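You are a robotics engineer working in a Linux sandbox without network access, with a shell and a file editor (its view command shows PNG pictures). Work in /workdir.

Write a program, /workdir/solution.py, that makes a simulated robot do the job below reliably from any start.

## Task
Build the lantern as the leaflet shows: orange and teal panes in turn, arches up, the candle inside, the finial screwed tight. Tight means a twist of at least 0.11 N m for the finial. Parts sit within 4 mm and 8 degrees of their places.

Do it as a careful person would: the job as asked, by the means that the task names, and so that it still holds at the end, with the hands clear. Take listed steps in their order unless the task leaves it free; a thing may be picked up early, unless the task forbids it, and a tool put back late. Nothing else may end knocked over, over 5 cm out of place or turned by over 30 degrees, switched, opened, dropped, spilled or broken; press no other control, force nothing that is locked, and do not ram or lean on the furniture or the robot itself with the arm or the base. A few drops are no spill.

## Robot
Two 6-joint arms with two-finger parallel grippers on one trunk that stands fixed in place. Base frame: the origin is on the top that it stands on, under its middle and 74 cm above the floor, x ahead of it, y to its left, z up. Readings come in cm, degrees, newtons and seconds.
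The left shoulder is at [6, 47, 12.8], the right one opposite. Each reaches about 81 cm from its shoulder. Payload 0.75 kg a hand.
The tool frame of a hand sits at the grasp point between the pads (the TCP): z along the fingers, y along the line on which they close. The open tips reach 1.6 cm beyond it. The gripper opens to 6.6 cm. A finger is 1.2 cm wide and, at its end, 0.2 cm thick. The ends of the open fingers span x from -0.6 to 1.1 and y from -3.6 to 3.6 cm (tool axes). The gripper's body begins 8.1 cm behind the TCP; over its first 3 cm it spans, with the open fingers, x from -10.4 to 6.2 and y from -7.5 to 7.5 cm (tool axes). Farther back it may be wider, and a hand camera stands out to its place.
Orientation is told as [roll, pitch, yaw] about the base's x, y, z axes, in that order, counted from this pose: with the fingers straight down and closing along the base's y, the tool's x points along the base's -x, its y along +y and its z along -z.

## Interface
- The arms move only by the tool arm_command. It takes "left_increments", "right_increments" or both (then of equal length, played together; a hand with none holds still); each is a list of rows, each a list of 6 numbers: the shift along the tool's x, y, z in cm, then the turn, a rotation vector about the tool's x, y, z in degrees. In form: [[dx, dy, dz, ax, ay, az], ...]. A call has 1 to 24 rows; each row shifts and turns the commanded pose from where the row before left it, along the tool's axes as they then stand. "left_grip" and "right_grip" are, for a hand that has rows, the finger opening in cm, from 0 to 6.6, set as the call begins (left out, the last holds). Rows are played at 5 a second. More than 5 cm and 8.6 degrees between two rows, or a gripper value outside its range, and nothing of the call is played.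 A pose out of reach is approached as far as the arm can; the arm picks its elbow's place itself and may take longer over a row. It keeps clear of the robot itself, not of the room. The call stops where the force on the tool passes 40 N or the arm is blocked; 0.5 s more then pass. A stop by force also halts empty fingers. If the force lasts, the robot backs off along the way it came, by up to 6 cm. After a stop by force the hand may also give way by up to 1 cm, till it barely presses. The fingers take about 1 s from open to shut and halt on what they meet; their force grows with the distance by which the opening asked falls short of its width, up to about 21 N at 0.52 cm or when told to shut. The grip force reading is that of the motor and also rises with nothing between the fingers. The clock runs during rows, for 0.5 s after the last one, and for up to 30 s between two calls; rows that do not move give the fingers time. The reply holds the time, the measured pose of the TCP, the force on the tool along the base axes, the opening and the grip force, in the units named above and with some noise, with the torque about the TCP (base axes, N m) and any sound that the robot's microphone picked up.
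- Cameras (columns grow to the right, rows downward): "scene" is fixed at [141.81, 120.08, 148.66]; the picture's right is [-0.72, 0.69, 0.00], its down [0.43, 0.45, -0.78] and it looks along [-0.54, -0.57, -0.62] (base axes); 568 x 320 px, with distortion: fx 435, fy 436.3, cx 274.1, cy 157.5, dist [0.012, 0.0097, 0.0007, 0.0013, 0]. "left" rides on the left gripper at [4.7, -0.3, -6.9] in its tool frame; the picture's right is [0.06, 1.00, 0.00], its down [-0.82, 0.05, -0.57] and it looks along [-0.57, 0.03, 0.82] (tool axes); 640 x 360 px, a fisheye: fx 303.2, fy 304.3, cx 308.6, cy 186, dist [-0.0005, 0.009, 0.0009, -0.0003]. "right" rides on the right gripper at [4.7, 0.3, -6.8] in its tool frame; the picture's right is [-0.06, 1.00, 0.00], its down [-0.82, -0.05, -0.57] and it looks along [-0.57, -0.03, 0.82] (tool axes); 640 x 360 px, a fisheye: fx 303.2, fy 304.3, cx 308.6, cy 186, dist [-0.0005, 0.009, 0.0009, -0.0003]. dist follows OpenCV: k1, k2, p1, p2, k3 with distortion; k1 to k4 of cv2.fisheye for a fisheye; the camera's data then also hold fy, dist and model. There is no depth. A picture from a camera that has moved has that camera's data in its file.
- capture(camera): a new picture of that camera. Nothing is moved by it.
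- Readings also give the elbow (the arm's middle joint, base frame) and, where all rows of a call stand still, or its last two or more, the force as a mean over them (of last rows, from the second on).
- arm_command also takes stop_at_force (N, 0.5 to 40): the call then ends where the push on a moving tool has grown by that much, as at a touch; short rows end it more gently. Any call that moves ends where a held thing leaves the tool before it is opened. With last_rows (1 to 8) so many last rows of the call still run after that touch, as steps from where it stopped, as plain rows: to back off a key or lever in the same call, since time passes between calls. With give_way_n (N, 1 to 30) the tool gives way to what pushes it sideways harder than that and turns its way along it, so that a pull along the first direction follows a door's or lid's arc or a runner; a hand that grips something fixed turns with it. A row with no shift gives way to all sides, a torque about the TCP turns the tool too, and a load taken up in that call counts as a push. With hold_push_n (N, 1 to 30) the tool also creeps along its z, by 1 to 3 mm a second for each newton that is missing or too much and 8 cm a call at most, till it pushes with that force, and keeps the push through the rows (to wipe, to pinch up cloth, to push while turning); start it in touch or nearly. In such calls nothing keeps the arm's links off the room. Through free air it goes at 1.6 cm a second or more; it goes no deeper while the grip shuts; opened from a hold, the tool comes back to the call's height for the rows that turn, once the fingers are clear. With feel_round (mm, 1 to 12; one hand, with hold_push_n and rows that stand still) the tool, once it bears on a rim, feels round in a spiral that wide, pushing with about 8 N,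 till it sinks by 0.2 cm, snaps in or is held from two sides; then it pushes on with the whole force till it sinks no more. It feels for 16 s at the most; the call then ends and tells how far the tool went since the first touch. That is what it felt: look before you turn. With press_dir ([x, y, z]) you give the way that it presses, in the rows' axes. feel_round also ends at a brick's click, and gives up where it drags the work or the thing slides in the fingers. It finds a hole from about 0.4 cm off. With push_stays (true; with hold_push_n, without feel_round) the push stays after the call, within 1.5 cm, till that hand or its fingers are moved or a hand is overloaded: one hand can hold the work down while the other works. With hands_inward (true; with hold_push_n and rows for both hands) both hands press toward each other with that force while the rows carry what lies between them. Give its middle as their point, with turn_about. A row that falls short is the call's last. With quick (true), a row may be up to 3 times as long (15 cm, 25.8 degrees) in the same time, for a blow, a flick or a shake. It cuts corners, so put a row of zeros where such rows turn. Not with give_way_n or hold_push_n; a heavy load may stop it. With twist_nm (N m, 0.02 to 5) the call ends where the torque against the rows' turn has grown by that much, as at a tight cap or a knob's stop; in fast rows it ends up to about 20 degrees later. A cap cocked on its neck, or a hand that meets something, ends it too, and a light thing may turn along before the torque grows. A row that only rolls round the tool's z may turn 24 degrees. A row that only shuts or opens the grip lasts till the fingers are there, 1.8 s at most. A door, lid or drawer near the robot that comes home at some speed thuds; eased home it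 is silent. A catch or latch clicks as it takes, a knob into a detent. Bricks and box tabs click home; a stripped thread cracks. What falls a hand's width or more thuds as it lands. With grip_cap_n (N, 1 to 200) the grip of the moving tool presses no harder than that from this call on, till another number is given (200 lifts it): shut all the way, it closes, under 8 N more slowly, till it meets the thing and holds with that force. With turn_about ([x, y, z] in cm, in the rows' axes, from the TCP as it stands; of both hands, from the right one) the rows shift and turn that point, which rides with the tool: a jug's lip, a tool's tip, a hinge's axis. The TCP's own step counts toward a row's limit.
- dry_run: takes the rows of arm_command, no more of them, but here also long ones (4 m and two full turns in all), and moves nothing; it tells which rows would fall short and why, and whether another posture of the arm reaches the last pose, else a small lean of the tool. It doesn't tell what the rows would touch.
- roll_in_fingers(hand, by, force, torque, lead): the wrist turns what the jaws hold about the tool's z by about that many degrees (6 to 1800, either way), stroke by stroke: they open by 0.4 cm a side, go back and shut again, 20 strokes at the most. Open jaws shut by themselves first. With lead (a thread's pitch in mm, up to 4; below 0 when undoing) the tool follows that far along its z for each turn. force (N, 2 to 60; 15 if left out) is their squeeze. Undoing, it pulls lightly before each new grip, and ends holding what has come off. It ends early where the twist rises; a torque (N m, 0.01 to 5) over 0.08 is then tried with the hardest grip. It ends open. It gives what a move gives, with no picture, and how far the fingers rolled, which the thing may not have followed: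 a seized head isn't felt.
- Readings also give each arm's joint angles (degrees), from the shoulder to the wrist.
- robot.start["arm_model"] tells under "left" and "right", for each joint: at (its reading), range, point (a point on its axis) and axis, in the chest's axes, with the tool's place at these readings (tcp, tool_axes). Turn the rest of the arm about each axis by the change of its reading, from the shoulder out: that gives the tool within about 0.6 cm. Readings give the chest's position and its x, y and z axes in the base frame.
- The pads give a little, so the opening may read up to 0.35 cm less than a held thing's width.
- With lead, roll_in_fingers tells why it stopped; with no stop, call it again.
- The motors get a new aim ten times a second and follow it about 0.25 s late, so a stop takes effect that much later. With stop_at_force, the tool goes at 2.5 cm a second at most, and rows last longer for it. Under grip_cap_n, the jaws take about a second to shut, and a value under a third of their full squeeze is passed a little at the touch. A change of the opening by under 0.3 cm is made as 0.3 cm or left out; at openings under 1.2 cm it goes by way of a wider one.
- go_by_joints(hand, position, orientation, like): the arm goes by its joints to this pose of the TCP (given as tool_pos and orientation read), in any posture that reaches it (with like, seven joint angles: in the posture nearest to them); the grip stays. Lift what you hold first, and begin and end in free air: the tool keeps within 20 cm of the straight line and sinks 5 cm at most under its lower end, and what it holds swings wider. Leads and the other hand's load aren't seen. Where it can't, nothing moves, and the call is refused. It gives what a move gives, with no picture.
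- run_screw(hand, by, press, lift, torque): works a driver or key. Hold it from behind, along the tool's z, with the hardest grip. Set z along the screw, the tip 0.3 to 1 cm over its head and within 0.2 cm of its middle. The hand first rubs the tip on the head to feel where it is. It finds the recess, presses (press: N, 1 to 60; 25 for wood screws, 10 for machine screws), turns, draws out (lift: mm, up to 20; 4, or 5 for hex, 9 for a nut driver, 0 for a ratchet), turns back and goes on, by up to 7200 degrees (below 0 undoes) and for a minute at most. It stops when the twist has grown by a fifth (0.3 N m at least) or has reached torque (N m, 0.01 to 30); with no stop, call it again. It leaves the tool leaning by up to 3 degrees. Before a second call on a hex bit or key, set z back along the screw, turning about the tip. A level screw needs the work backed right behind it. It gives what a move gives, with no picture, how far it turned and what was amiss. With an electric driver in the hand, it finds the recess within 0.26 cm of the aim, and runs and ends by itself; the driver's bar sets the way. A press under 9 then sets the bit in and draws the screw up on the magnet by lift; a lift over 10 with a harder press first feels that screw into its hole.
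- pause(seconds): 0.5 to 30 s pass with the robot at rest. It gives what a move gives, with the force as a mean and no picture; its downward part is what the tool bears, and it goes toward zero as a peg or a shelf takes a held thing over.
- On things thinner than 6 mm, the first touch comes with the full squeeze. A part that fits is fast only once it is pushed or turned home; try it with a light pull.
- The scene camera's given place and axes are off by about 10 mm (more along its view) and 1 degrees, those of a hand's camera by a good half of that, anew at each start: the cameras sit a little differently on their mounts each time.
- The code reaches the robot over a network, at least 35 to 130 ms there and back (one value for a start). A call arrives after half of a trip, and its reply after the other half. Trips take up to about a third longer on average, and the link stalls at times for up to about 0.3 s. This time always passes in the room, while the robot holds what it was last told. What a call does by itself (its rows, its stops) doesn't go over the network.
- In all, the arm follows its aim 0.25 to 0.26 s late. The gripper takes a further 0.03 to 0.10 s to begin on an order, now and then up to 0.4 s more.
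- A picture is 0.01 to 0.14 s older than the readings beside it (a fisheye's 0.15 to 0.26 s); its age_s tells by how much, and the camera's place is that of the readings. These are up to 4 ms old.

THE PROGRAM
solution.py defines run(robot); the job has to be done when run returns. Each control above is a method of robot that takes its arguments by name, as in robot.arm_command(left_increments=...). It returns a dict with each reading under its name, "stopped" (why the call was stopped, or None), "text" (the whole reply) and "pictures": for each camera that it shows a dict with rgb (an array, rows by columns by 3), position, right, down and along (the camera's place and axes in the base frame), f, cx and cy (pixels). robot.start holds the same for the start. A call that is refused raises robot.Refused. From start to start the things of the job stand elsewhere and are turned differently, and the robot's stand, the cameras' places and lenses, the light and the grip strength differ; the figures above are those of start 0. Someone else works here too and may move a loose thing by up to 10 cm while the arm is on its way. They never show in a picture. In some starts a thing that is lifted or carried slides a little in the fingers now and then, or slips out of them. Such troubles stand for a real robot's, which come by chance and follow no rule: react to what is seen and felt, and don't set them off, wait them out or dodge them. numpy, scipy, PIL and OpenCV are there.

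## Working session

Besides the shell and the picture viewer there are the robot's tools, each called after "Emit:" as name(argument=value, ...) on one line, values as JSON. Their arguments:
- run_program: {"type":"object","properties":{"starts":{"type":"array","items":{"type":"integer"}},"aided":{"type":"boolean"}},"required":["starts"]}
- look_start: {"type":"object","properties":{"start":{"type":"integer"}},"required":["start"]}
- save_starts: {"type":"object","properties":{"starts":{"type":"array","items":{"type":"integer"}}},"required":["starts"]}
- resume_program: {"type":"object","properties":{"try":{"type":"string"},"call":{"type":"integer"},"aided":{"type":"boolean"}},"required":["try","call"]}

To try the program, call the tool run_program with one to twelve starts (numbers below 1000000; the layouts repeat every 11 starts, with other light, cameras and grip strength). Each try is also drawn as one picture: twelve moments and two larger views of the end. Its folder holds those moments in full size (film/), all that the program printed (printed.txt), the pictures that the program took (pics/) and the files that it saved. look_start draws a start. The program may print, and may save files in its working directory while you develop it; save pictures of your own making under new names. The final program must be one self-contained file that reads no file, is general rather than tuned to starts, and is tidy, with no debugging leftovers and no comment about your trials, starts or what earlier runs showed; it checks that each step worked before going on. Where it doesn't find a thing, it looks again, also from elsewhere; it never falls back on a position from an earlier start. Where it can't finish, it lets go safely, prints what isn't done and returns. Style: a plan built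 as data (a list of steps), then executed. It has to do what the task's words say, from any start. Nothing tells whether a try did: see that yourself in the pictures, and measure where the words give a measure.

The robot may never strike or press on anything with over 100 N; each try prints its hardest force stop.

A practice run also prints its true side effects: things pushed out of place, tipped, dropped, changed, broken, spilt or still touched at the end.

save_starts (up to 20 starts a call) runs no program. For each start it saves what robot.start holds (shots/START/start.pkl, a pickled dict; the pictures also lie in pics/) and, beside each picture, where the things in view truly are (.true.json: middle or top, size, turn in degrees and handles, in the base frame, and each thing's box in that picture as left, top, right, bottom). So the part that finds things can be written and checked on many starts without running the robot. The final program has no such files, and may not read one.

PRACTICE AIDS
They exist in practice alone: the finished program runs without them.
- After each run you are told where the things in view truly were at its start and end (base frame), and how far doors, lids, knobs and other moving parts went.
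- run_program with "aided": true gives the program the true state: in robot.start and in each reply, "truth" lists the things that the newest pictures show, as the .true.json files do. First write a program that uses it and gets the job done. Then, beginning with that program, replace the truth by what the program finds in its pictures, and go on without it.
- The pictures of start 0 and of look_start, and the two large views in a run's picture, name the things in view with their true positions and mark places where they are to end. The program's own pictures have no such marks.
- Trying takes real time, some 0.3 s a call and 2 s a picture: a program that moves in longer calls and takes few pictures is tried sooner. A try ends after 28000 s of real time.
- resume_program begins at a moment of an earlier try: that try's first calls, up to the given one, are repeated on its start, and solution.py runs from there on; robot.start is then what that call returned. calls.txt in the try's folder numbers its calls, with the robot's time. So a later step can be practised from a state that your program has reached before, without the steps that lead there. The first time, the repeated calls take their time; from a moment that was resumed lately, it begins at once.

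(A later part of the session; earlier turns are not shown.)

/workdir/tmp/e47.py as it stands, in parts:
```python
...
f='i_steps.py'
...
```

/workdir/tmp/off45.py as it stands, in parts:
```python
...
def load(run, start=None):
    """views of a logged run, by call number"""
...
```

View /workdir/runs/058_start333/film.png

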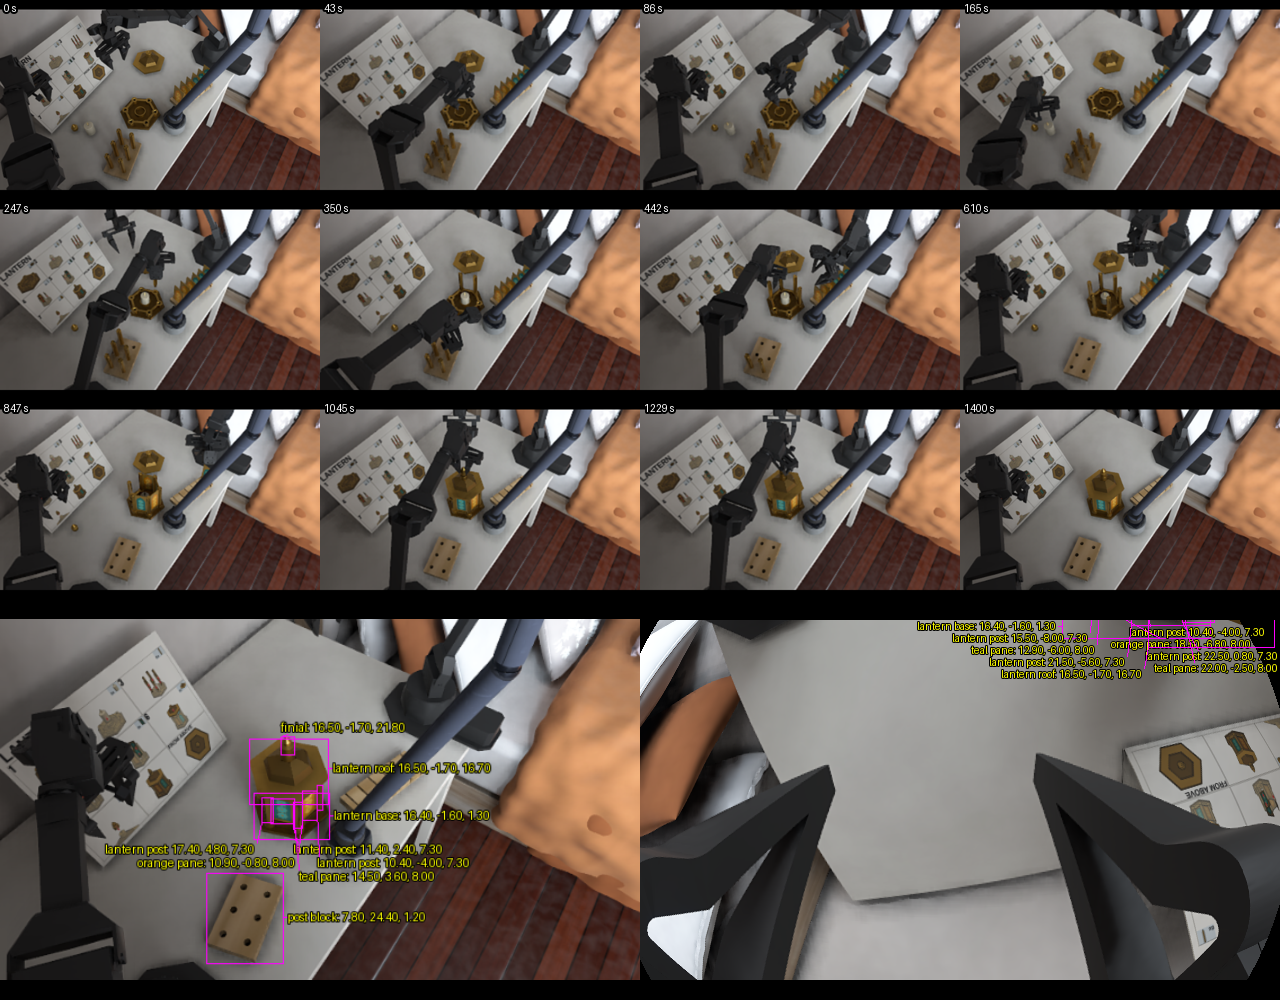

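Emit:
run_program(starts=[335,336,337,338,339,340])

```text
start 335: the program ran to its end; ended at 1356 s after 742 calls; force stops 0; side effects: none; picture: runs/059_start335/film.png
truly, at the start (base frame, cm): lantern base middle [17.7, 3.0, 1.3], turned -123.0 degrees; lantern post middle [2.1, 32.4, 7.1], turned -6.0 degrees; orange pane middle [4.8, -15.0, 5.9], turned -12.0 degrees; lantern post middle [1.6, 27.4, 7.1], turned -6.0 degrees; orange pane middle [4.1, -18.6, 5.9], turned -12.0 degrees; lantern post middle [1.1, 22.4, 7.1], turned -6.0 degrees; orange pane middle [3.3, -22.1, 5.9], turned -12.0 degrees; lantern post middle [7.1, 31.9, 7.1], turned -6.0 degrees; teal pane middle [2.6, -25.6, 5.9], turned -12.0 degrees; lantern post middle [6.6, 26.9, 7.1], turned -6.0 degrees; teal pane middle [1.8, -29.1, 5.9], turned -12.0 degrees; teal pane middle [1.1, -32.6, 5.9], turned -12.0 degrees; battery candle middle [30.8, 23.3, 3.9], turned -96.0 degrees; lantern roof middle [23.0, -20.0, 4.1], turned -82.0 degrees; finial middle [13.6, 33.4, 1.9], turned -66.0 degrees; lantern leaflet middle [47.5, -0.7, 13.3], turned -99.0 degrees
truly, at the end (base frame, cm): lantern base middle [17.0, -1.4, 1.3], turned -110.0 degrees; lantern post middle [12.8, 3.5, 7.3], turned 10.0 degrees; orange pane middle [16.1, 4.1, 8.0], turned 10.0 degrees; lantern post middle [10.6, -2.6, 7.3], turned 70.0 degrees; orange pane middle [12.7, -5.0, 8.0], turned -50.0 degrees; lantern post middle [14.8, -7.5, 7.3], turned 10.0 degrees; orange pane middle [22.2, -3.4, 8.0], turned -110.0 degrees; lantern post middle [19.2, 4.7, 7.3], turned -50.0 degrees; teal pane middle [11.8, 0.6, 8.0], turned -110.0 degrees; lantern post middle [23.4, -0.3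, 7.3], turned -110.0 degrees; teal pane middle [17.9, -6.9, 8.0], turned -169.0 degrees; lantern post middle [21.2, -6.4, 7.3], turned -170.0 degrees; teal pane middle [21.3, 2.1, 8.0], turned -50.0 degrees; lantern roof middle [17.0, -1.4, 16.7], turned -50.0 degrees; finial middle [17.0, -1.4, 21.8], turned 12.0 degrees; post block middle [4.1, 27.3, 1.2], turned -96.0 degrees
The lantern is built.

start 336: the program ran to its end; ended at 1361 s after 776 calls; force stops 0; side effects: none; picture: runs/059_start336/film.png
truly, at the start (base frame, cm): lantern base middle [15.9, -3.9, 1.3], turned 75.0 degrees; lantern post middle [23.1, -33.7, 7.1], turned 164.0 degrees; orange pane middle [19.7, 10.2, 5.9], turned 179.0 degrees; lantern post middle [24.5, -28.8, 7.1], turned 164.0 degrees; orange pane middle [19.8, 13.8, 5.9], turned 179.0 degrees; lantern post middle [25.8, -24.0, 7.1], turned 164.0 degrees; orange pane middle [19.8, 17.4, 5.9], turned 179.0 degrees; lantern post middle [18.3, -32.3, 7.1], turned 164.0 degrees; teal pane middle [19.9, 21.0, 5.9], turned 179.0 degrees; lantern post middle [19.7, -27.5, 7.1], turned 164.0 degrees; teal pane middle [19.9, 24.6, 5.9], turned 179.0 degrees; lantern post middle [21.0, -22.7, 7.1], turned 164.0 degrees; teal pane middle [20.0, 28.2, 5.9], turned 179.0 degrees; battery candle middle [11.0, -25.3, 3.9], turned 58.0 degrees; lantern roof middle [5.4, 21.7, 4.1], turned 93.0 degrees; finial middle [1.5, -27.3, 1.9], turned 85.0 degrees
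truly, at the end (base frame, cm): lantern base middle [16.9, -0.6, 1.3], turned 101.0 degrees; lantern post middle [12.0, -4.8, 7.3], turned -139.0 degrees; orange pane middle [18.8, 4.7, 8.0], turned 161.0 degrees; lantern post middle [15.6, 5.8, 7.3], turned -140.0 degrees; orange pane middle [20.5, -4.8, 8.0], turned 41.0 degrees; lantern post middle [18.1, -6.9, 7.3], turned 161.0 degrees; lantern post middle [23.0, -2.6, 7.3], turned -139.0 degrees; teal pane middle [15.0, -5.8, 8.0], turned -19.0 degrees; lantern post middle [21.8, 3.7, 7.3], turned 160.0 degrees; teal pane middle [22.4, 0.4, 8.0], turned -79.0 degrees; lantern roof middle [16.7, -0.6, 16.7], turned 41.0 degrees; finial middle [16.7, -0.6, 21.8], turned -142.0 degrees; post block middle [22.0, -28.2, 1.2], turned 74.0 degrees; pane rack middle [19.8, 19.4, 1.1], turned 90.0 degrees
The lantern is built.

start 337: the program ran to its end; ended at 1399 s after 785 calls; force stops 0; side effects: none; picture: runs/059_start337/film.png
truly, at the start (base frame, cm): lantern base middle [18.4, 3.3, 1.3], turned 116.0 degrees; lantern post middle [24.1, -27.8, 7.1], turned 151.0 degrees; orange pane middle [27.8, 20.4, 5.9], turned 166.0 degrees; lantern post middle [26.5, -23.4, 7.1], turned 151.0 degrees; orange pane middle [28.6, 23.9, 5.9], turned 166.0 degrees; lantern post middle [28.9, -19.0, 7.1], turned 151.0 degrees; orange pane middle [29.4, 27.4, 5.9], turned 166.0 degrees; lantern post middle [19.7, -25.4, 7.1], turned 151.0 degrees; teal pane middle [30.3, 30.9, 5.9], turned 166.0 degrees; lantern post middle [22.1, -21.0, 7.1], turned 151.0 degrees; teal pane middle [31.1, 34.4, 5.9], turned 166.0 degrees; lantern post middle [24.5, -16.6, 7.1], turned 151.0 degrees;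 teal pane middle [32.0, 37.9, 5.9], turned 166.0 degrees; battery candle middle [-2.1, -8.1, 3.9], turned 99.0 degrees; lantern roof middle [5.9, 26.2, 4.1], turned 92.0 degrees; finial middle [3.1, -15.4, 1.9], turned 108.0 degrees
truly, at the end (base frame, cm): lantern base middle [18.0, 2.1, 1.3], turned 115.0 degrees; lantern post middle [20.7, -3.9, 7.3], turned 175.0 degrees; orange pane middle [23.1, 4.4, 8.0], turned 115.0 degrees; lantern post middle [24.5, 1.5, 7.3], turned -124.0 degrees; lantern post middle [21.7, 7.3, 7.3], turned 55.0 degrees; orange pane middle [17.5, -3.6, 8.0], turned 176.0 degrees; lantern post middle [14.3, -3.3, 7.3], turned -125.0 degrees; teal pane middle [18.4, 7.6, 8.0], turned 175.0 degrees; lantern post middle [15.3, 7.9, 7.3], turned 115.0 degrees; teal pane middle [22.5, -1.3, 8.0], turned 56.0 degrees; lantern roof middle [17.9, 1.9, 16.7], turned 114.0 degrees; finial middle [17.9, 1.9, 21.8], turned -125.0 degrees; pane rack middle [29.9, 29.1, 1.1], turned 76.0 degrees; post block middle [24.3, -22.2, 1.2], turned 61.0 degrees
The lantern is built.

start 338: the program ran to its end; ended at 1332 s after 747 calls; force stops 0; side effects: none; picture: runs/059_start338/film.png
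truly, at the start (base frame, cm): lantern base middle [18.8, -1.1, 1.3], turned 94.0 degrees; lantern post middle [21.2, -29.4, 7.1], turned 154.0 degrees; orange pane middle [29.2, 12.9, 5.9], turned -165.0 degrees; lantern post middle [23.4, -24.9, 7.1], turned 154.0 degrees; orange pane middle [28.3, 16.4, 5.9], turned -165.0 degrees; lantern post middle [25.6, -20.4, 7.1], turned 154.0 degrees; orange pane middle [27.3, 19.8, 5.9], turned -165.0 degrees; lantern post middle [16.7, -27.2, 7.1], turned 154.0 degrees; teal pane middle [26.4, 23.3, 5.9], turned -165.0 degrees; lantern post middle [18.9, -22.7, 7.1], turned 154.0 degrees; teal pane middle [25.5, 26.8, 5.9], turned -165.0 degrees; lantern post middle [21.1, -18.2, 7.1], turned 154.0 degrees; teal pane middle [24.6, 30.3, 5.9], turned -165.0 degrees; battery candle middle [0.9, -17.0, 3.9], turned 58.0 degrees; lantern roof middle [8.7, 24.2, 4.1], turned 74.0 degrees; finial middle [5.9, -34.1, 1.9], turned 110.0 degrees
truly, at the end (base frame, cm): lantern base middle [16.3, 1.4, 1.3], turned 101.0 degrees; lantern post middle [11.4, -2.9, 7.3], turned -139.0 degrees; orange pane middle [18.2, 6.6, 8.0], turned 161.0 degrees; lantern post middle [15.0, 7.7, 7.3], turned -19.0 degrees; orange pane middle [19.9, -2.9, 8.0], turned -139.0 degrees; lantern post middle [17.5, -5.0, 7.3], turned 161.0 degrees; lantern post middle [22.4, -0.7, 7.3], turned -139.0 degrees; teal pane middle [14.4, -3.9, 8.0], turned 161.0 degrees; lantern post middle [21.2, 5.6, 7.3], turned 161.0 degrees; teal pane middle [21.8, 2.4, 8.0], turned 101.0 degrees; lantern roof middle [16.2, 1.3, 16.7], turned 101.0 degrees; finial middle [16.2, 1.3, 21.8], turned -115.0 degrees; post block middle [21.1, -23.8, 1.2], turned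 64.0 degrees; pane rack middle [26.9, 21.6, 1.1], turned 105.0 degrees
The lantern is built.

start 339: the program ran to its end; ended at 1271 s after 714 calls; force stops 0; side effects: none; picture: runs/059_start339/film.png
truly, at the start (base frame, cm): lantern base middle [15.0, -5.7, 1.3], turned 92.0 degrees; lantern post middle [25.4, -36.9, 7.1], turned -149.0 degrees; orange pane middle [22.1, 10.9, 5.9], turned 161.0 degrees; lantern post middle [22.8, -32.6, 7.1], turned -149.0 degrees; orange pane middle [23.3, 14.3, 5.9], turned 161.0 degrees; lantern post middle [20.3, -28.3, 7.1], turned -149.0 degrees; orange pane middle [24.5, 17.7, 5.9], turned 161.0 degrees; lantern post middle [21.1, -39.5, 7.1], turned -149.0 degrees; teal pane middle [25.6, 21.1, 5.9], turned 161.0 degrees; lantern post middle [18.5, -35.2, 7.1], turned -149.0 degrees; teal pane middle [26.8, 24.5, 5.9], turned 161.0 degrees; lantern post middle [16.0, -30.9, 7.1], turned -149.0 degrees; teal pane middle [28.0, 27.9, 5.9], turned 161.0 degrees; battery candle middle [7.4, -24.5, 3.9], turned 98.0 degrees; lantern roof middle [7.7, 15.3, 4.1], turned 94.0 degrees; finial middle [2.2, -33.6, 1.9], turned 126.0 degrees
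truly, at the end (base frame, cm): lantern base middle [16.9, 1.2, 1.3], turned 92.0 degrees; lantern post middle [11.1, 4.2, 7.3], turned -88.0 degrees; orange pane middle [19.5, 6.1, 8.0], turned 152.0 degrees; lantern post middle [22.4, 4.7, 7.3], turned -88.0 degrees; lantern post middle [16.6, 7.7, 7.3], turned -28.0 degrees; orange pane middle [19.8, -3.6, 8.0], turned -148.0 degrees; lantern post middle [17.1, -5.3, 7.3], turned -88.0 degrees; teal pane middle [14.0, 5.9, 8.0], turned 32.0 degrees; lantern post middle [11.4, -2.3, 7.3], turned -28.0 degrees; teal pane middle [14.2, -3.7, 8.0], turned 152.0 degrees; lantern post middle [22.7, -1.8, 7.3], turned -148.0 degrees; teal pane middle [22.5, 1.3, 8.0], turned 92.0 degrees; lantern roof middle [16.9, 1.1, 16.7], turned 92.0 degrees; finial middle [16.9, 1.1, 21.8], turned -144.0 degrees; post block middle [20.7, -33.9, 1.2], turned 121.0 degrees; pane rack middle [25.1, 19.4, 1.1], turned 71.0 degrees
The lantern is built.

start 340: the program ran to its end; ended at 1452 s after 794 calls; force stops 0; side effects: none; picture: runs/059_start340/film.png
truly, at the start (base frame, cm): lantern base middle [19.6, -4.1, 1.3], turned 71.0 degrees; lantern post middle [23.3, -34.6, 7.1], turned 143.0 degrees; orange pane middle [23.6, 11.7, 5.9], turned 167.0 degrees; lantern post middle [26.3, -30.6, 7.1], turned 143.0 degrees; orange pane middle [24.4, 15.2, 5.9], turned 167.0 degrees; lantern post middle [29.3, -26.6, 7.1], turned 143.0 degrees; orange pane middle [25.2, 18.8, 5.9], turned 167.0 degrees; lantern post middle [19.3, -31.6, 7.1], turned 143.0 degrees; teal pane middle [26.0, 22.3, 5.9], turned 167.0 degrees; lantern post middle [22.3, -27.6, 7.1], turned 143.0 degrees; teal pane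 middle [26.9, 25.8, 5.9], turned 167.0 degrees; lantern post middle [25.3, -23.6, 7.1], turned 143.0 degrees; teal pane middle [27.7, 29.3, 5.9], turned 167.0 degrees; battery candle middle [4.7, -21.3, 3.9], turned 83.0 degrees; lantern roof middle [3.0, 21.2, 4.1], turned 87.0 degrees; finial middle [12.9, -33.4, 1.9], turned 98.0 degrees
truly, at the end (base frame, cm): lantern base middle [18.5, 0.8, 1.3], turned 45.0 degrees; lantern post middle [13.9, -3.8, 7.3], turned -135.0 degrees; orange pane middle [23.9, 2.2, 8.0], turned 105.0 degrees; lantern post middle [16.8, 7.0, 7.3], turned 105.0 degrees; orange pane middle [17.0, -4.6, 8.0], turned -15.0 degrees; lantern post middle [20.2, -5.5, 7.3], turned 165.0 degrees; teal pane middle [20.0, 6.2, 8.0], turned 165.0 degrees; lantern post middle [24.8, -0.9, 7.3], turned -135.0 degrees; lantern post middle [23.0, 5.4, 7.3], turned 165.0 degrees; teal pane middle [22.4, -3.2, 8.0], turned 45.0 degrees; lantern roof middle [18.4, 0.8, 16.7], turned 105.0 degrees; finial middle [18.4, 0.8, 21.8], turned -68.0 degrees; post block middle [24.2, -29.1, 1.2], turned 53.0 degrees; pane rack middle [25.6, 20.5, 1.1], turned 77.0 degrees
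The lantern is built.
```

```bash
cd /workdir && cat runs/059_start335/pics/$(ls runs/059_start335/pics | grep json | tail -1) | cut -c1-500; echo; cat > tmp/endpics.py <<'E'
import glob, json, sys, numpy as np, cv2
B = {329:(18.6,1.5),330:(17.9,.9),331:(17.8,1.4),332:(16.8,1),333:(16.4,-1.6),334:(16.8,-1.6),335:(17,-1.4),336:(16.9,-.6),337:(18,2.1),338:(16.3,1.4),339:(16.9,1.2),340:(18.5,.8)}
def crop(f, d, p, w, h, s):
    v = np.array(p) - d['position']; c = np.array([v @ d['right'], v @ d['down'], v @ d['along']])
    r = np.hypot(*c[:2]); th = np.arctan2(r, c[2]); u = np.array([d['cx'], d['cy']]) + d['f'] * th * c[:2] / r
    im = cv2.imread(f); x0 = int(np.clip(u[0] - w / 2, 0, 640 - w)); y0 = int(np.clip(u[1] - h / 2, 0, 360 - h))
    im = im[y0:y0 + h, x0:x0 + w].astype(float); im = 255 * np.clip(im / np.percentile(im, 99.5), 0, 1) ** 0.7
    return cv2.resize(im.astype(np.uint8), None, fx=s, fy=s, interpolation=cv2.INTER_CUBIC)
tops, sides = [], []
for s, b in B.items():
    run = glob.glob('runs/05[89]_start%d' % s)[0]
    P = [(f[:-4] + 'png', json.load(open(f)), f.split('_')[-1][:-5]) for f in sorted(glob.glob(run + '/pics/*.json'))]
    P = [p for p in P if p[2] != 'scene']
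    dist = [np.hypot(p[1]['position'][0] - b[0], p[1]['position'][1] - b[1]) for p in P]
    k = [i for i in range(len(P) - 1) if dist[i] < 8 and P[i + 1][2] == P[i][2] and dist[i + 1] > 12 and 0.6 * len(P) < i][0]
    im = crop(P[k][0], P[k][1], [*b, 7], 300, 260, 1.05); cv2.putText(im, str(s), (4, 18), 0, .6, (0, 0, 255), 2); tops.append(im)
    k = [i for i in range(len(P)) if dist[i] > 18][-1]
    im = crop(P[k][0], P[k][1], [*b, 12], 210, 300, 1.0); cv2.putText(im, str(s), (4, 18), 0, .6, (0, 0, 255), 2); sides.append(im)
cv2.imwrite('tmp/end_tops.png', np.vstack([np.hstack(tops[i:i + 4]) for i in (0, 4, 8)]))
cv2.imwrite('tmp/end_sides.png', np.vstack([np.hstack(sides[i:i + 6]) for i in (0, 6)]))
E
python tmp/endpics.py
```

```text
{"position": [30.83, -21.91, 21.05], "right": [-0.8495, -0.5246, 0.0558], "down": [-0.1511, 0.3435, 0.9269], "along": [-0.5055, 0.779, -0.371], "f": 303.2, "cx": 308.6, "cy": 186.0, "fy": 304.3, "dist": [-0.0005, 0.009, 0.0009, -0.0003], "model": "fisheye", "age_s": 0.188}
```

View /workdir/tmp/end_tops.png

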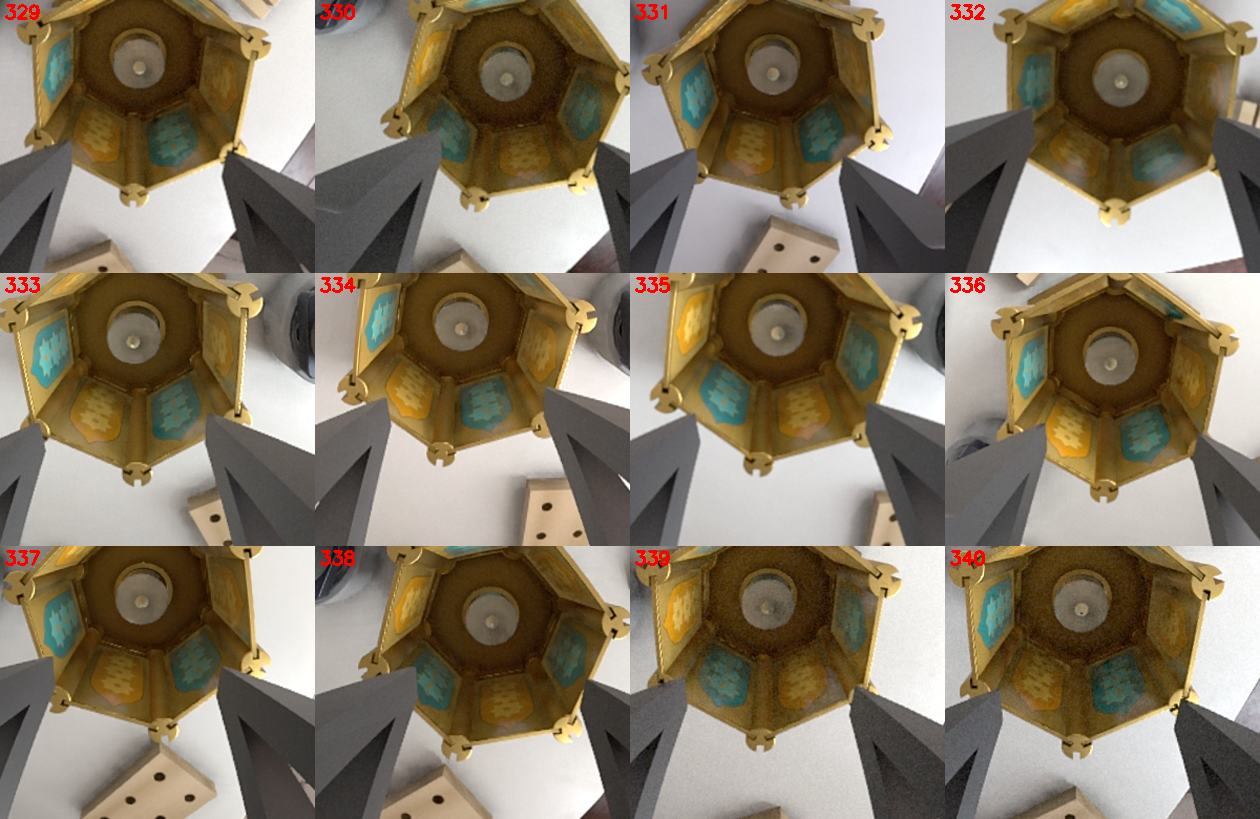

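View /workdir/tmp/end_sides.png

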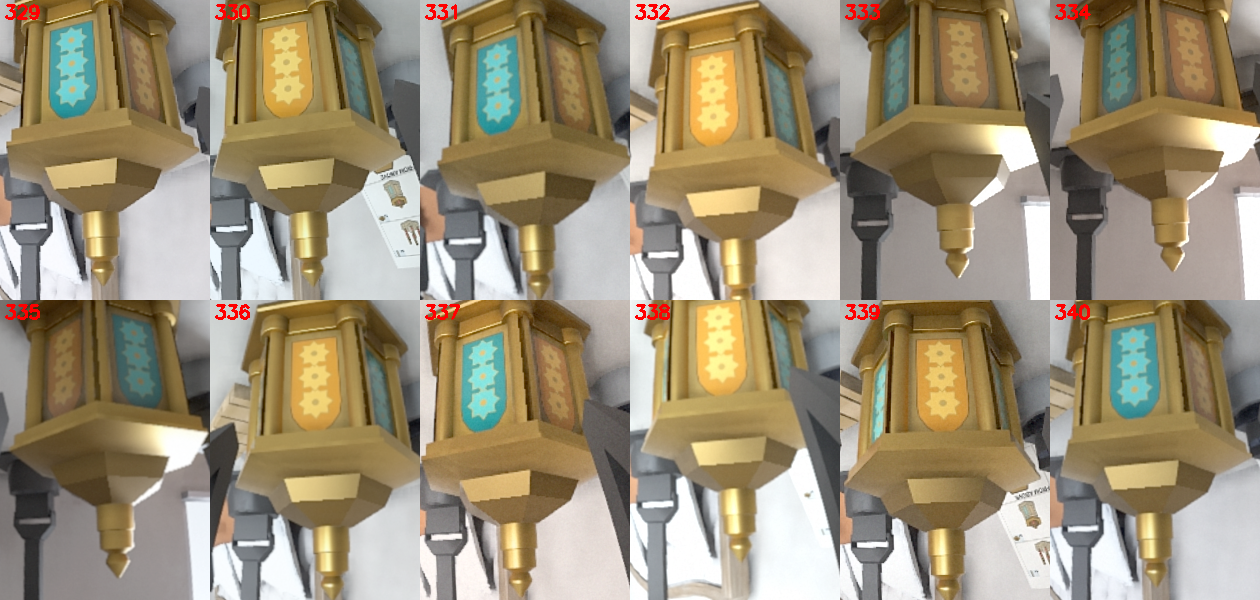

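```bash
cd /workdir && cat > tmp/seq.py <<'E'
import glob, json, sys, numpy as np
B = {329:(18.6,1.5),330:(17.9,.9),331:(17.8,1.4),332:(16.8,1),333:(16.4,-1.6),334:(16.8,-1.6),335:(17,-1.4),336:(16.9,-.6),337:(18,2.1),338:(16.3,1.4),339:(16.9,1.2),340:(18.5,.8)}
for s, b in B.items():
    run = glob.glob('runs/05[89]_start%d' % s)[0]
    P = [(f.split('/')[-1], json.load(open(f))) for f in sorted(glob.glob(run + '/pics/*.json')) if 'scene' not in f]
    P = [p for p in P if not p[0].startswith('000')]
    side = [p[0].split('_')[1][0] for p in P]
    out = ''; i = 0; toks = []
    look = [abs(p[1]['position'][2] - 33.5) < 4 and abs(p[1]['position'][1]) > 12 or False for p in P]
    n = [int(p[0].split('_')[0]) for p in P]
    while i < len(P):
        if i + 1 < len(P) and side[i] != side[i + 1] and n[i + 1] == n[i] + 1 and i > 21 and np.hypot(P[i][1]['position'][0] - b[0], P[i][1]['position'][1] - b[1]) < 17 and np.hypot(P[i+1][1]['position'][0] - b[0], P[i+1][1]['position'][1] - b[1]) > 17 and P[i+1][1]['along'][2] > -0.75:
            toks.append('.'); i += 2
        else:
            toks.append(side[i].upper()); i += 1
    print(s, len(P), ''.join(toks)[22:])
E
python tmp/seq.py
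```

```text
329 182 RRRRRRR.....R.....R.....R.....R.....R.....R.....L....L....L....L....L....L....LL....RR..LRLLRLR
330 178 RRRR.....R.....R.....R.....R.....R.....R.....L....L....L....L....L....L....LL....R..LRLLRLR
331 178 RRRR.RL...R.....R.....R.....R.....R.....R.....L....L....L....L....L....L....LL....R..LRLLRLR
332 184 RRRRRRR.....R.....R.....R.....R.....R.....R.....L.....L....L....L....L....L....LL....RR..LRLLRLR
333 181 LLLLLLL.....L.....L.....L.....L.....L.....L.....R....R....R....R....R....R....RR....L..LRRLRLR
334 182 LLLL.....L.......L.....L.....L.....L.....L.....R....R....R....R....R....R....RR....L..LRRLRLR
335 186 LLLLLLL.....L.....L.....L.....L.....L.....L.....R....R......R....R....R....R....RR....LL..LRRLRLR
336 189 RRRRRRRRRRRRR.....R.....R.....R.....R.....R.....R......L....L....L....L....L....L....LL....R..LRRLRLR
337 197 LLLLLLLLR.....R.....R.....R.....R.....R.....R.....L.......L....L.....L....L.......L....LL....R..LRLLRLR
338 184 RRRLLLR.....R.....R.....R.....R.....R.....R......L....L....L....L....L....L....LL....RR..LRLLRLR
339 179 RRRR.....R.....R.....R.....R.....R.....R.....L....L....L....L....L....L....LL....RR..LRLLRLR
340 195 RRRRRRR.....R.....R.....R.....R.....R.....R.....L....L....L....L....L....L....LLLRLRLRLLLLLLL....RR..LRLLRLR
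```

```bash
cd /workdir && python - <<'E'
import glob, json, cv2, numpy as np
run='runs/059_start340'
F=[f for f in sorted(glob.glob(run+'/pics/*.png')) if 'scene' not in f]
n=len(F)
sel=F[n-37:n-21]
ims=[]
for f in sel:
    d=json.load(open(f[:-3]+'json')); print(f.split('/')[-1], d['position'])
    im=cv2.resize(cv2.imread(f),(320,180),interpolation=cv2.INTER_AREA); im=(255*(im/255.)**.7).astype(np.uint8)
    cv2.putText(im,f.split('/')[-1][:-4],(4,16),0,.55,(0,0,255),2); ims.append(im)
cv2.imwrite('tmp/r340.png',np.vstack([np.hstack(ims[i:i+4]) for i in range(0,16,4)]))
E
```

```text
549_right.png [43.34, -17.31, 23.68]
557_left.png [16.7, 5.11, 29.16]
560_left.png [1.95, 25.46, 17.76]
573_left.png [1.98, 25.93, 29.62]
574_right.png [2.5, -18.59, 22.6]
579_left.png [34.25, 17.29, 24.95]
585_right.png [35.38, -16.62, 20.26]
590_left.png [11.11, 24.95, 21.11]
595_right.png [10.73, -22.38, 20.8]
598_left.png [9.74, 27.8, 36.07]
600_left.png [15.28, 25.69, 35.81]
602_left.png [20.23, 21.49, 35.76]
604_left.png [32.4, 24.62, 35.67]
606_left.png [33.03, 6.65, 35.68]
610_left.png [16.78, 4.91, 28.51]
613_left.png [2.07, 25.31, 17.67]
```

View /workdir/tmp/r340.png

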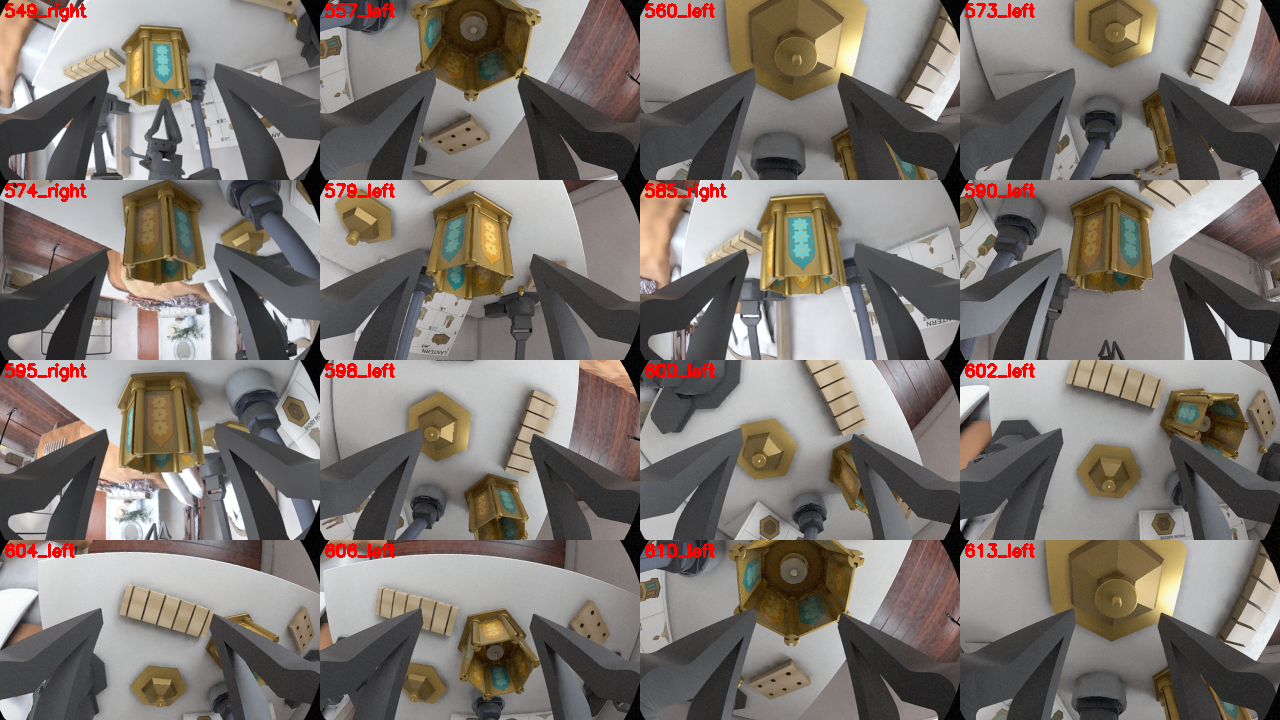

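```bash
cd /workdir && cmp solution.py tmp/final_v49.py
```

```text
(no output)
```

Emit:
run_program(starts=[70012,123456,500003,999998,4242,8893])

```text
start 70012: the program ran to its end; ended at 1329 s after 723 calls; force stops 0; side effects: none; picture: runs/060_start70012/film.png
truly, at the start (base frame, cm): lantern base middle [18.8, -1.0, 1.3], turned 94.0 degrees; lantern post middle [21.2, -29.3, 7.1], turned 154.0 degrees; orange pane middle [29.2, 12.9, 5.9], turned -165.0 degrees; lantern post middle [23.4, -24.8, 7.1], turned 154.0 degrees; orange pane middle [28.3, 16.4, 5.9], turned -165.0 degrees; lantern post middle [25.6, -20.3, 7.1], turned 154.0 degrees; orange pane middle [27.3, 19.8, 5.9], turned -165.0 degrees; lantern post middle [16.7, -27.2, 7.1], turned 154.0 degrees; teal pane middle [26.4, 23.3, 5.9], turned -165.0 degrees; lantern post middle [18.9, -22.7, 7.1], turned 154.0 degrees; teal pane middle [25.5, 26.8, 5.9], turned -165.0 degrees; lantern post middle [21.1, -18.2, 7.1], turned 154.0 degrees; teal pane middle [24.6, 30.3, 5.9], turned -165.0 degrees; battery candle middle [0.9, -17.0, 3.9], turned 58.0 degrees; lantern roof middle [8.7, 24.2, 4.1], turned 74.0 degrees; finial middle [5.9, -34.1, 1.9], turned 110.0 degrees
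truly, at the end (base frame, cm): lantern base middle [17.3, 1.8, 1.3], turned 96.0 degrees; lantern post middle [12.1, -2.0, 7.3], turned -144.0 degrees; orange pane middle [19.7, 6.9, 8.0], turned 155.0 degrees; lantern post middle [11.4, 4.4, 7.3], turned -85.0 degrees; lantern post middle [16.6, 8.2, 7.3], turned -25.0 degrees; orange pane middle [20.5, -2.8, 8.0], turned -145.0 degrees; lantern post middle [18.0, -4.7, 7.3], turned 156.0 degrees; lantern post middle [23.3, -0.8, 7.3], turned -144.0 degrees; teal pane middle [15.0, -3.3, 8.0], turned 155.0 degrees; lantern post middle [22.6, 5.6, 7.3], turned 156.0 degrees; teal pane middle [22.9, 2.3, 8.0], turned 95.0 degrees; lantern roof middle [17.3, 1.6, 16.7], turned 95.0 degrees; finial middle [17.3, 1.6, 21.8], turned -64.0 degrees; pane rack middle [26.8, 21.7, 1.1], turned 105.0 degrees; post block middle [21.1, -23.9, 1.2], turned 64.0 degrees
The lantern is built.

start 123456: the program ran to its end; ended at 1298 s after 720 calls; force stops 0; side effects: none; picture: runs/060_start123456/film.png
truly, at the start (base frame, cm): lantern base middle [15.0, 4.0, 1.3], turned -89.0 degrees; lantern post middle [3.9, 28.4, 7.1], turned 17.0 degrees; orange pane middle [4.3, -9.8, 5.9], turned -14.0 degrees; lantern post middle [5.4, 23.6, 7.1], turned 17.0 degrees; orange pane middle [3.4, -13.3, 5.9], turned -14.0 degrees; lantern post middle [6.8, 18.9, 7.1], turned 17.0 degrees; orange pane middle [2.6, -16.8, 5.9], turned -14.0 degrees; lantern post middle [8.7, 29.9, 7.1], turned 17.0 degrees; teal pane middle [1.7, -20.2, 5.9], turned -14.0 degrees; lantern post middle [10.1, 25.1, 7.1], turned 17.0 degrees; teal pane middle [0.8, -23.7, 5.9], turned -14.0 degrees; lantern post middle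 [11.6, 20.3, 7.1], turned 17.0 degrees; teal pane middle [-0.1, -27.2, 5.9], turned -14.0 degrees; battery candle middle [26.6, 23.1, 3.9], turned -78.0 degrees; lantern roof middle [30.1, -23.0, 4.1], turned -69.0 degrees; finial middle [33.1, 26.1, 1.9], turned -107.0 degrees
truly, at the end (base frame, cm): lantern base middle [16.4, -1.1, 1.3], turned -106.0 degrees; lantern post middle [11.8, 3.6, 7.3], turned 134.0 degrees; orange pane middle [20.4, 2.8, 8.0], turned -47.0 degrees; lantern post middle [10.1, -2.7, 7.3], turned 74.0 degrees; orange pane middle [11.0, 0.5, 8.0], turned -106.0 degrees; lantern post middle [14.6, -7.3, 7.3], turned 134.0 degrees; orange pane middle [17.7, -6.5, 8.0], turned -167.0 degrees; lantern post middle [18.1, 5.2, 7.3], turned 74.0 degrees; teal pane middle [15.0, 4.4, 8.0], turned 13.0 degrees; lantern post middle [22.6, 0.5, 7.3], turned 14.0 degrees; teal pane middle [12.3, -4.9, 8.0], turned 134.0 degrees; lantern post middle [20.8, -5.7, 7.3], turned -46.0 degrees; teal pane middle [21.7, -2.7, 8.0], turned 74.0 degrees; lantern roof middle [16.3, -1.1, 16.7], turned -49.0 degrees; finial middle [16.3, -1.0, 21.8], turned 13.0 degrees; post block middle [7.8, 24.4, 1.2], turned -73.0 degrees
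The lantern is built.

start 500003: the program ran to its end; ended at 1351 s after 720 calls; force stops 0; side effects: none; picture: runs/060_start500003/film.png
truly, at the start (base frame, cm): lantern base middle [15.0, -5.7, 1.3], turned 92.0 degrees; lantern post middle [25.4, -36.9, 7.1], turned -149.0 degrees; orange pane middle [22.1, 10.9, 5.9], turned 161.0 degrees; lantern post middle [22.8, -32.6, 7.1], turned -149.0 degrees; orange pane middle [23.3, 14.3, 5.9], turned 161.0 degrees; lantern post middle [20.3, -28.3, 7.1], turned -149.0 degrees; orange pane middle [24.5, 17.7, 5.9], turned 161.0 degrees; lantern post middle [21.1, -39.5, 7.1], turned -149.0 degrees; teal pane middle [25.6, 21.1, 5.9], turned 161.0 degrees; lantern post middle [18.5, -35.2, 7.1], turned -149.0 degrees; teal pane middle [26.8, 24.5, 5.9], turned 161.0 degrees; lantern post middle [16.0, -30.9, 7.1], turned -149.0 degrees; teal pane middle [28.0, 27.9, 5.9], turned 161.0 degrees; battery candle middle [7.4, -24.5, 3.9], turned 98.0 degrees; lantern roof middle [7.7, 15.3, 4.1], turned 94.0 degrees; finial middle [2.2, -33.6, 1.9], turned 126.0 degrees
truly, at the end (base frame, cm): lantern base middle [16.8, 1.1, 1.3], turned 94.0 degrees; lantern post middle [11.0, 4.0, 7.3], turned -87.0 degrees; orange pane middle [19.3, 6.1, 8.0], turned 154.0 degrees; lantern post middle [22.2, 4.7, 7.3], turned -86.0 degrees; lantern post middle [16.3, 7.6, 7.3], turned -26.0 degrees; orange pane middle [19.8, -3.6, 8.0], turned 34.0 degrees; lantern post middle [17.2, -5.3, 7.3], turned -86.0 degrees; lantern post middle [11.4, -2.5, 7.3], turned -27.0 degrees; teal pane middle [14.2, -3.9, 8.0], turned 154.0 degrees; lantern post middle [22.6, -1.7, 7.3], turned -146.0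 degrees; teal pane middle [22.3, 1.4, 8.0], turned 94.0 degrees; lantern roof middle [16.7, 1.1, 16.7], turned 93.0 degrees; finial middle [16.7, 1.1, 21.8], turned -152.0 degrees; post block middle [20.7, -33.9, 1.2], turned 121.0 degrees; pane rack middle [25.1, 19.6, 1.1], turned 71.0 degrees
The lantern is built.

start 999998: the program ran to its end; ended at 1395 s after 755 calls; force stops 0; side effects: none; picture: runs/060_start999998/film.png
truly, at the start (base frame, cm): lantern base middle [19.6, -4.1, 1.3], turned 72.0 degrees; lantern post middle [23.3, -34.6, 7.1], turned 143.0 degrees; orange pane middle [23.6, 11.8, 5.9], turned 167.0 degrees; lantern post middle [26.3, -30.6, 7.1], turned 143.0 degrees; orange pane middle [24.4, 15.3, 5.9], turned 167.0 degrees; lantern post middle [29.3, -26.6, 7.1], turned 143.0 degrees; orange pane middle [25.2, 18.8, 5.9], turned 167.0 degrees; lantern post middle [19.3, -31.6, 7.1], turned 143.0 degrees; teal pane middle [26.0, 22.3, 5.9], turned 167.0 degrees; lantern post middle [22.3, -27.6, 7.1], turned 143.0 degrees; teal pane middle [26.9, 25.8, 5.9], turned 167.0 degrees; lantern post middle [25.3, -23.6, 7.1], turned 143.0 degrees; teal pane middle [27.7, 29.3, 5.9], turned 167.0 degrees; battery candle middle [4.7, -21.3, 3.9], turned 83.0 degrees; lantern roof middle [3.0, 21.2, 4.1], turned 87.0 degrees; finial middle [12.9, -33.4, 1.9], turned 98.0 degrees
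truly, at the end (base frame, cm): lantern base middle [18.5, 0.9, 1.3], turned 48.0 degrees; lantern post middle [20.5, -5.3, 7.3], turned 168.0 degrees; orange pane middle [23.8, 2.6, 8.0], turned 108.0 degrees; lantern post middle [24.9, -0.4, 7.3], turned -132.0 degrees; lantern post middle [22.8, 5.7, 7.3], turned 48.0 degrees; orange pane middle [17.3, -4.5, 8.0], turned -12.0 degrees; lantern post middle [14.2, -3.9, 7.3], turned -133.0 degrees; teal pane middle [19.7, 6.4, 8.0], turned 168.0 degrees; lantern post middle [16.5, 7.1, 7.3], turned 108.0 degrees; teal pane middle [22.6, -2.9, 8.0], turned 48.0 degrees; lantern roof middle [18.5, 0.7, 16.7], turned 108.0 degrees; finial middle [18.5, 0.7, 21.8], turned -60.0 degrees; post block middle [24.3, -29.1, 1.2], turned 53.0 degrees; pane rack middle [25.7, 20.7, 1.1], turned 77.0 degrees
The lantern is built.

start 4242: the program ran to its end; ended at 1330 s after 725 calls; force stops 0; side effects: none; picture: runs/060_start4242/film.png
truly, at the start (base frame, cm): lantern base middle [18.4, 3.3, 1.3], turned 116.0 degrees; lantern post middle [24.1, -27.8, 7.1], turned 151.0 degrees; orange pane middle [27.8, 20.4, 5.9], turned 166.0 degrees; lantern post middle [26.5, -23.4, 7.1], turned 151.0 degrees; orange pane middle [28.6, 23.9, 5.9], turned 166.0 degrees; lantern post middle [28.9, -19.0, 7.1], turned 151.0 degrees; orange pane middle [29.5, 27.4, 5.9], turned 166.0 degrees; lantern post middle [19.7, -25.4, 7.1], turned 151.0 degrees; teal pane middle [30.3, 30.9, 5.9], turned 166.0 degrees; lantern post middle [22.1, -21.0, 7.1], turned 151.0 degrees; teal pane middle [31.2, 34.4, 5.9], turned 166.0 degrees; lantern post middle [24.5, -16.6, 7.1], turned 151.0 degrees; teal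 pane middle [32.0, 37.9, 5.9], turned 166.0 degrees; battery candle middle [-2.1, -8.1, 3.9], turned 99.0 degrees; lantern roof middle [5.9, 26.2, 4.1], turned 92.0 degrees; finial middle [3.1, -15.4, 1.9], turned 108.0 degrees
truly, at the end (base frame, cm): lantern base middle [17.2, 1.5, 1.3], turned 107.0 degrees; lantern post middle [12.7, -3.3, 7.3], turned -133.0 degrees; orange pane middle [22.5, 3.0, 8.0], turned 106.0 degrees; lantern post middle [15.3, 7.7, 7.3], turned -14.0 degrees; orange pane middle [15.8, -4.0, 8.0], turned -12.0 degrees; lantern post middle [19.1, -4.7, 7.3], turned 168.0 degrees; teal pane middle [18.5, 6.9, 8.0], turned 167.0 degrees; lantern post middle [23.5, 0.0, 7.3], turned -133.0 degrees; lantern post middle [21.7, 6.2, 7.3], turned 167.0 degrees; teal pane middle [21.2, -2.4, 8.0], turned 47.0 degrees; lantern roof middle [17.1, 1.4, 16.7], turned 106.0 degrees; finial middle [17.1, 1.4, 21.8], turned -123.0 degrees; pane rack middle [29.9, 29.1, 1.1], turned 76.0 degrees; post block middle [24.2, -22.2, 1.2], turned 61.0 degrees
The lantern is built.

start 8893: the program ran to its end; ended at 1378 s after 765 calls; force stops 0; side effects: none; picture: runs/060_start8893/film.png
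truly, at the start (base frame, cm): lantern base middle [17.7, 3.1, 1.3], turned -123.0 degrees; lantern post middle [2.1, 32.4, 7.1], turned -6.0 degrees; orange pane middle [4.8, -15.0, 5.9], turned -12.0 degrees; lantern post middle [1.6, 27.4, 7.1], turned -6.0 degrees; orange pane middle [4.1, -18.6, 5.9], turned -12.0 degrees; lantern post middle [1.1, 22.4, 7.1], turned -6.0 degrees; orange pane middle [3.3, -22.1, 5.9], turned -12.0 degrees; lantern post middle [7.1, 31.9, 7.1], turned -6.0 degrees; teal pane middle [2.6, -25.6, 5.9], turned -12.0 degrees; lantern post middle [6.6, 26.9, 7.1], turned -6.0 degrees; teal pane middle [1.8, -29.1, 5.9], turned -12.0 degrees; lantern post middle [6.1, 21.9, 7.1], turned -6.0 degrees; teal pane middle [1.1, -32.6, 5.9], turned -12.0 degrees; battery candle middle [30.8, 23.3, 3.9], turned -96.0 degrees; lantern roof middle [23.0, -20.0, 4.1], turned -82.0 degrees; finial middle [13.6, 33.4, 1.9], turned -66.0 degrees
truly, at the end (base frame, cm): lantern base middle [17.3, -1.5, 1.3], turned -109.0 degrees; lantern post middle [13.0, 3.3, 7.3], turned 11.0 degrees; orange pane middle [16.3, 4.0, 8.0], turned -169.0 degrees; lantern post middle [10.9, -2.8, 7.3], turned 71.0 degrees; orange pane middle [13.0, -5.1, 8.0], turned -49.0 degrees; lantern post middle [15.2, -7.7, 7.3], turned 11.0 degrees; orange pane middle [22.5, -3.4, 8.0], turned 71.0 degrees; lantern post middle [19.4, 4.6, 7.3], turned -49.0 degrees; teal pane middle [12.0, 0.4, 8.0], turned 71.0 degrees; lantern post middle [23.6, -0.3, 7.3], turned -109.0 degrees; teal pane middle [18.3, -7.0, 8.0], turned -169.0 degrees; lantern post middle [21.6, -6.4, 7.3], turned -169.0 degrees; teal pane middle [21.5, 2.1, 8.0], turned 131.0 degrees; lantern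 roof middle [17.2, -1.5, 16.7], turned -49.0 degrees; finial middle [17.2, -1.5, 21.8], turned 24.0 degrees; post block middle [4.1, 27.3, 1.2], turned -96.0 degrees
The lantern is built.
```

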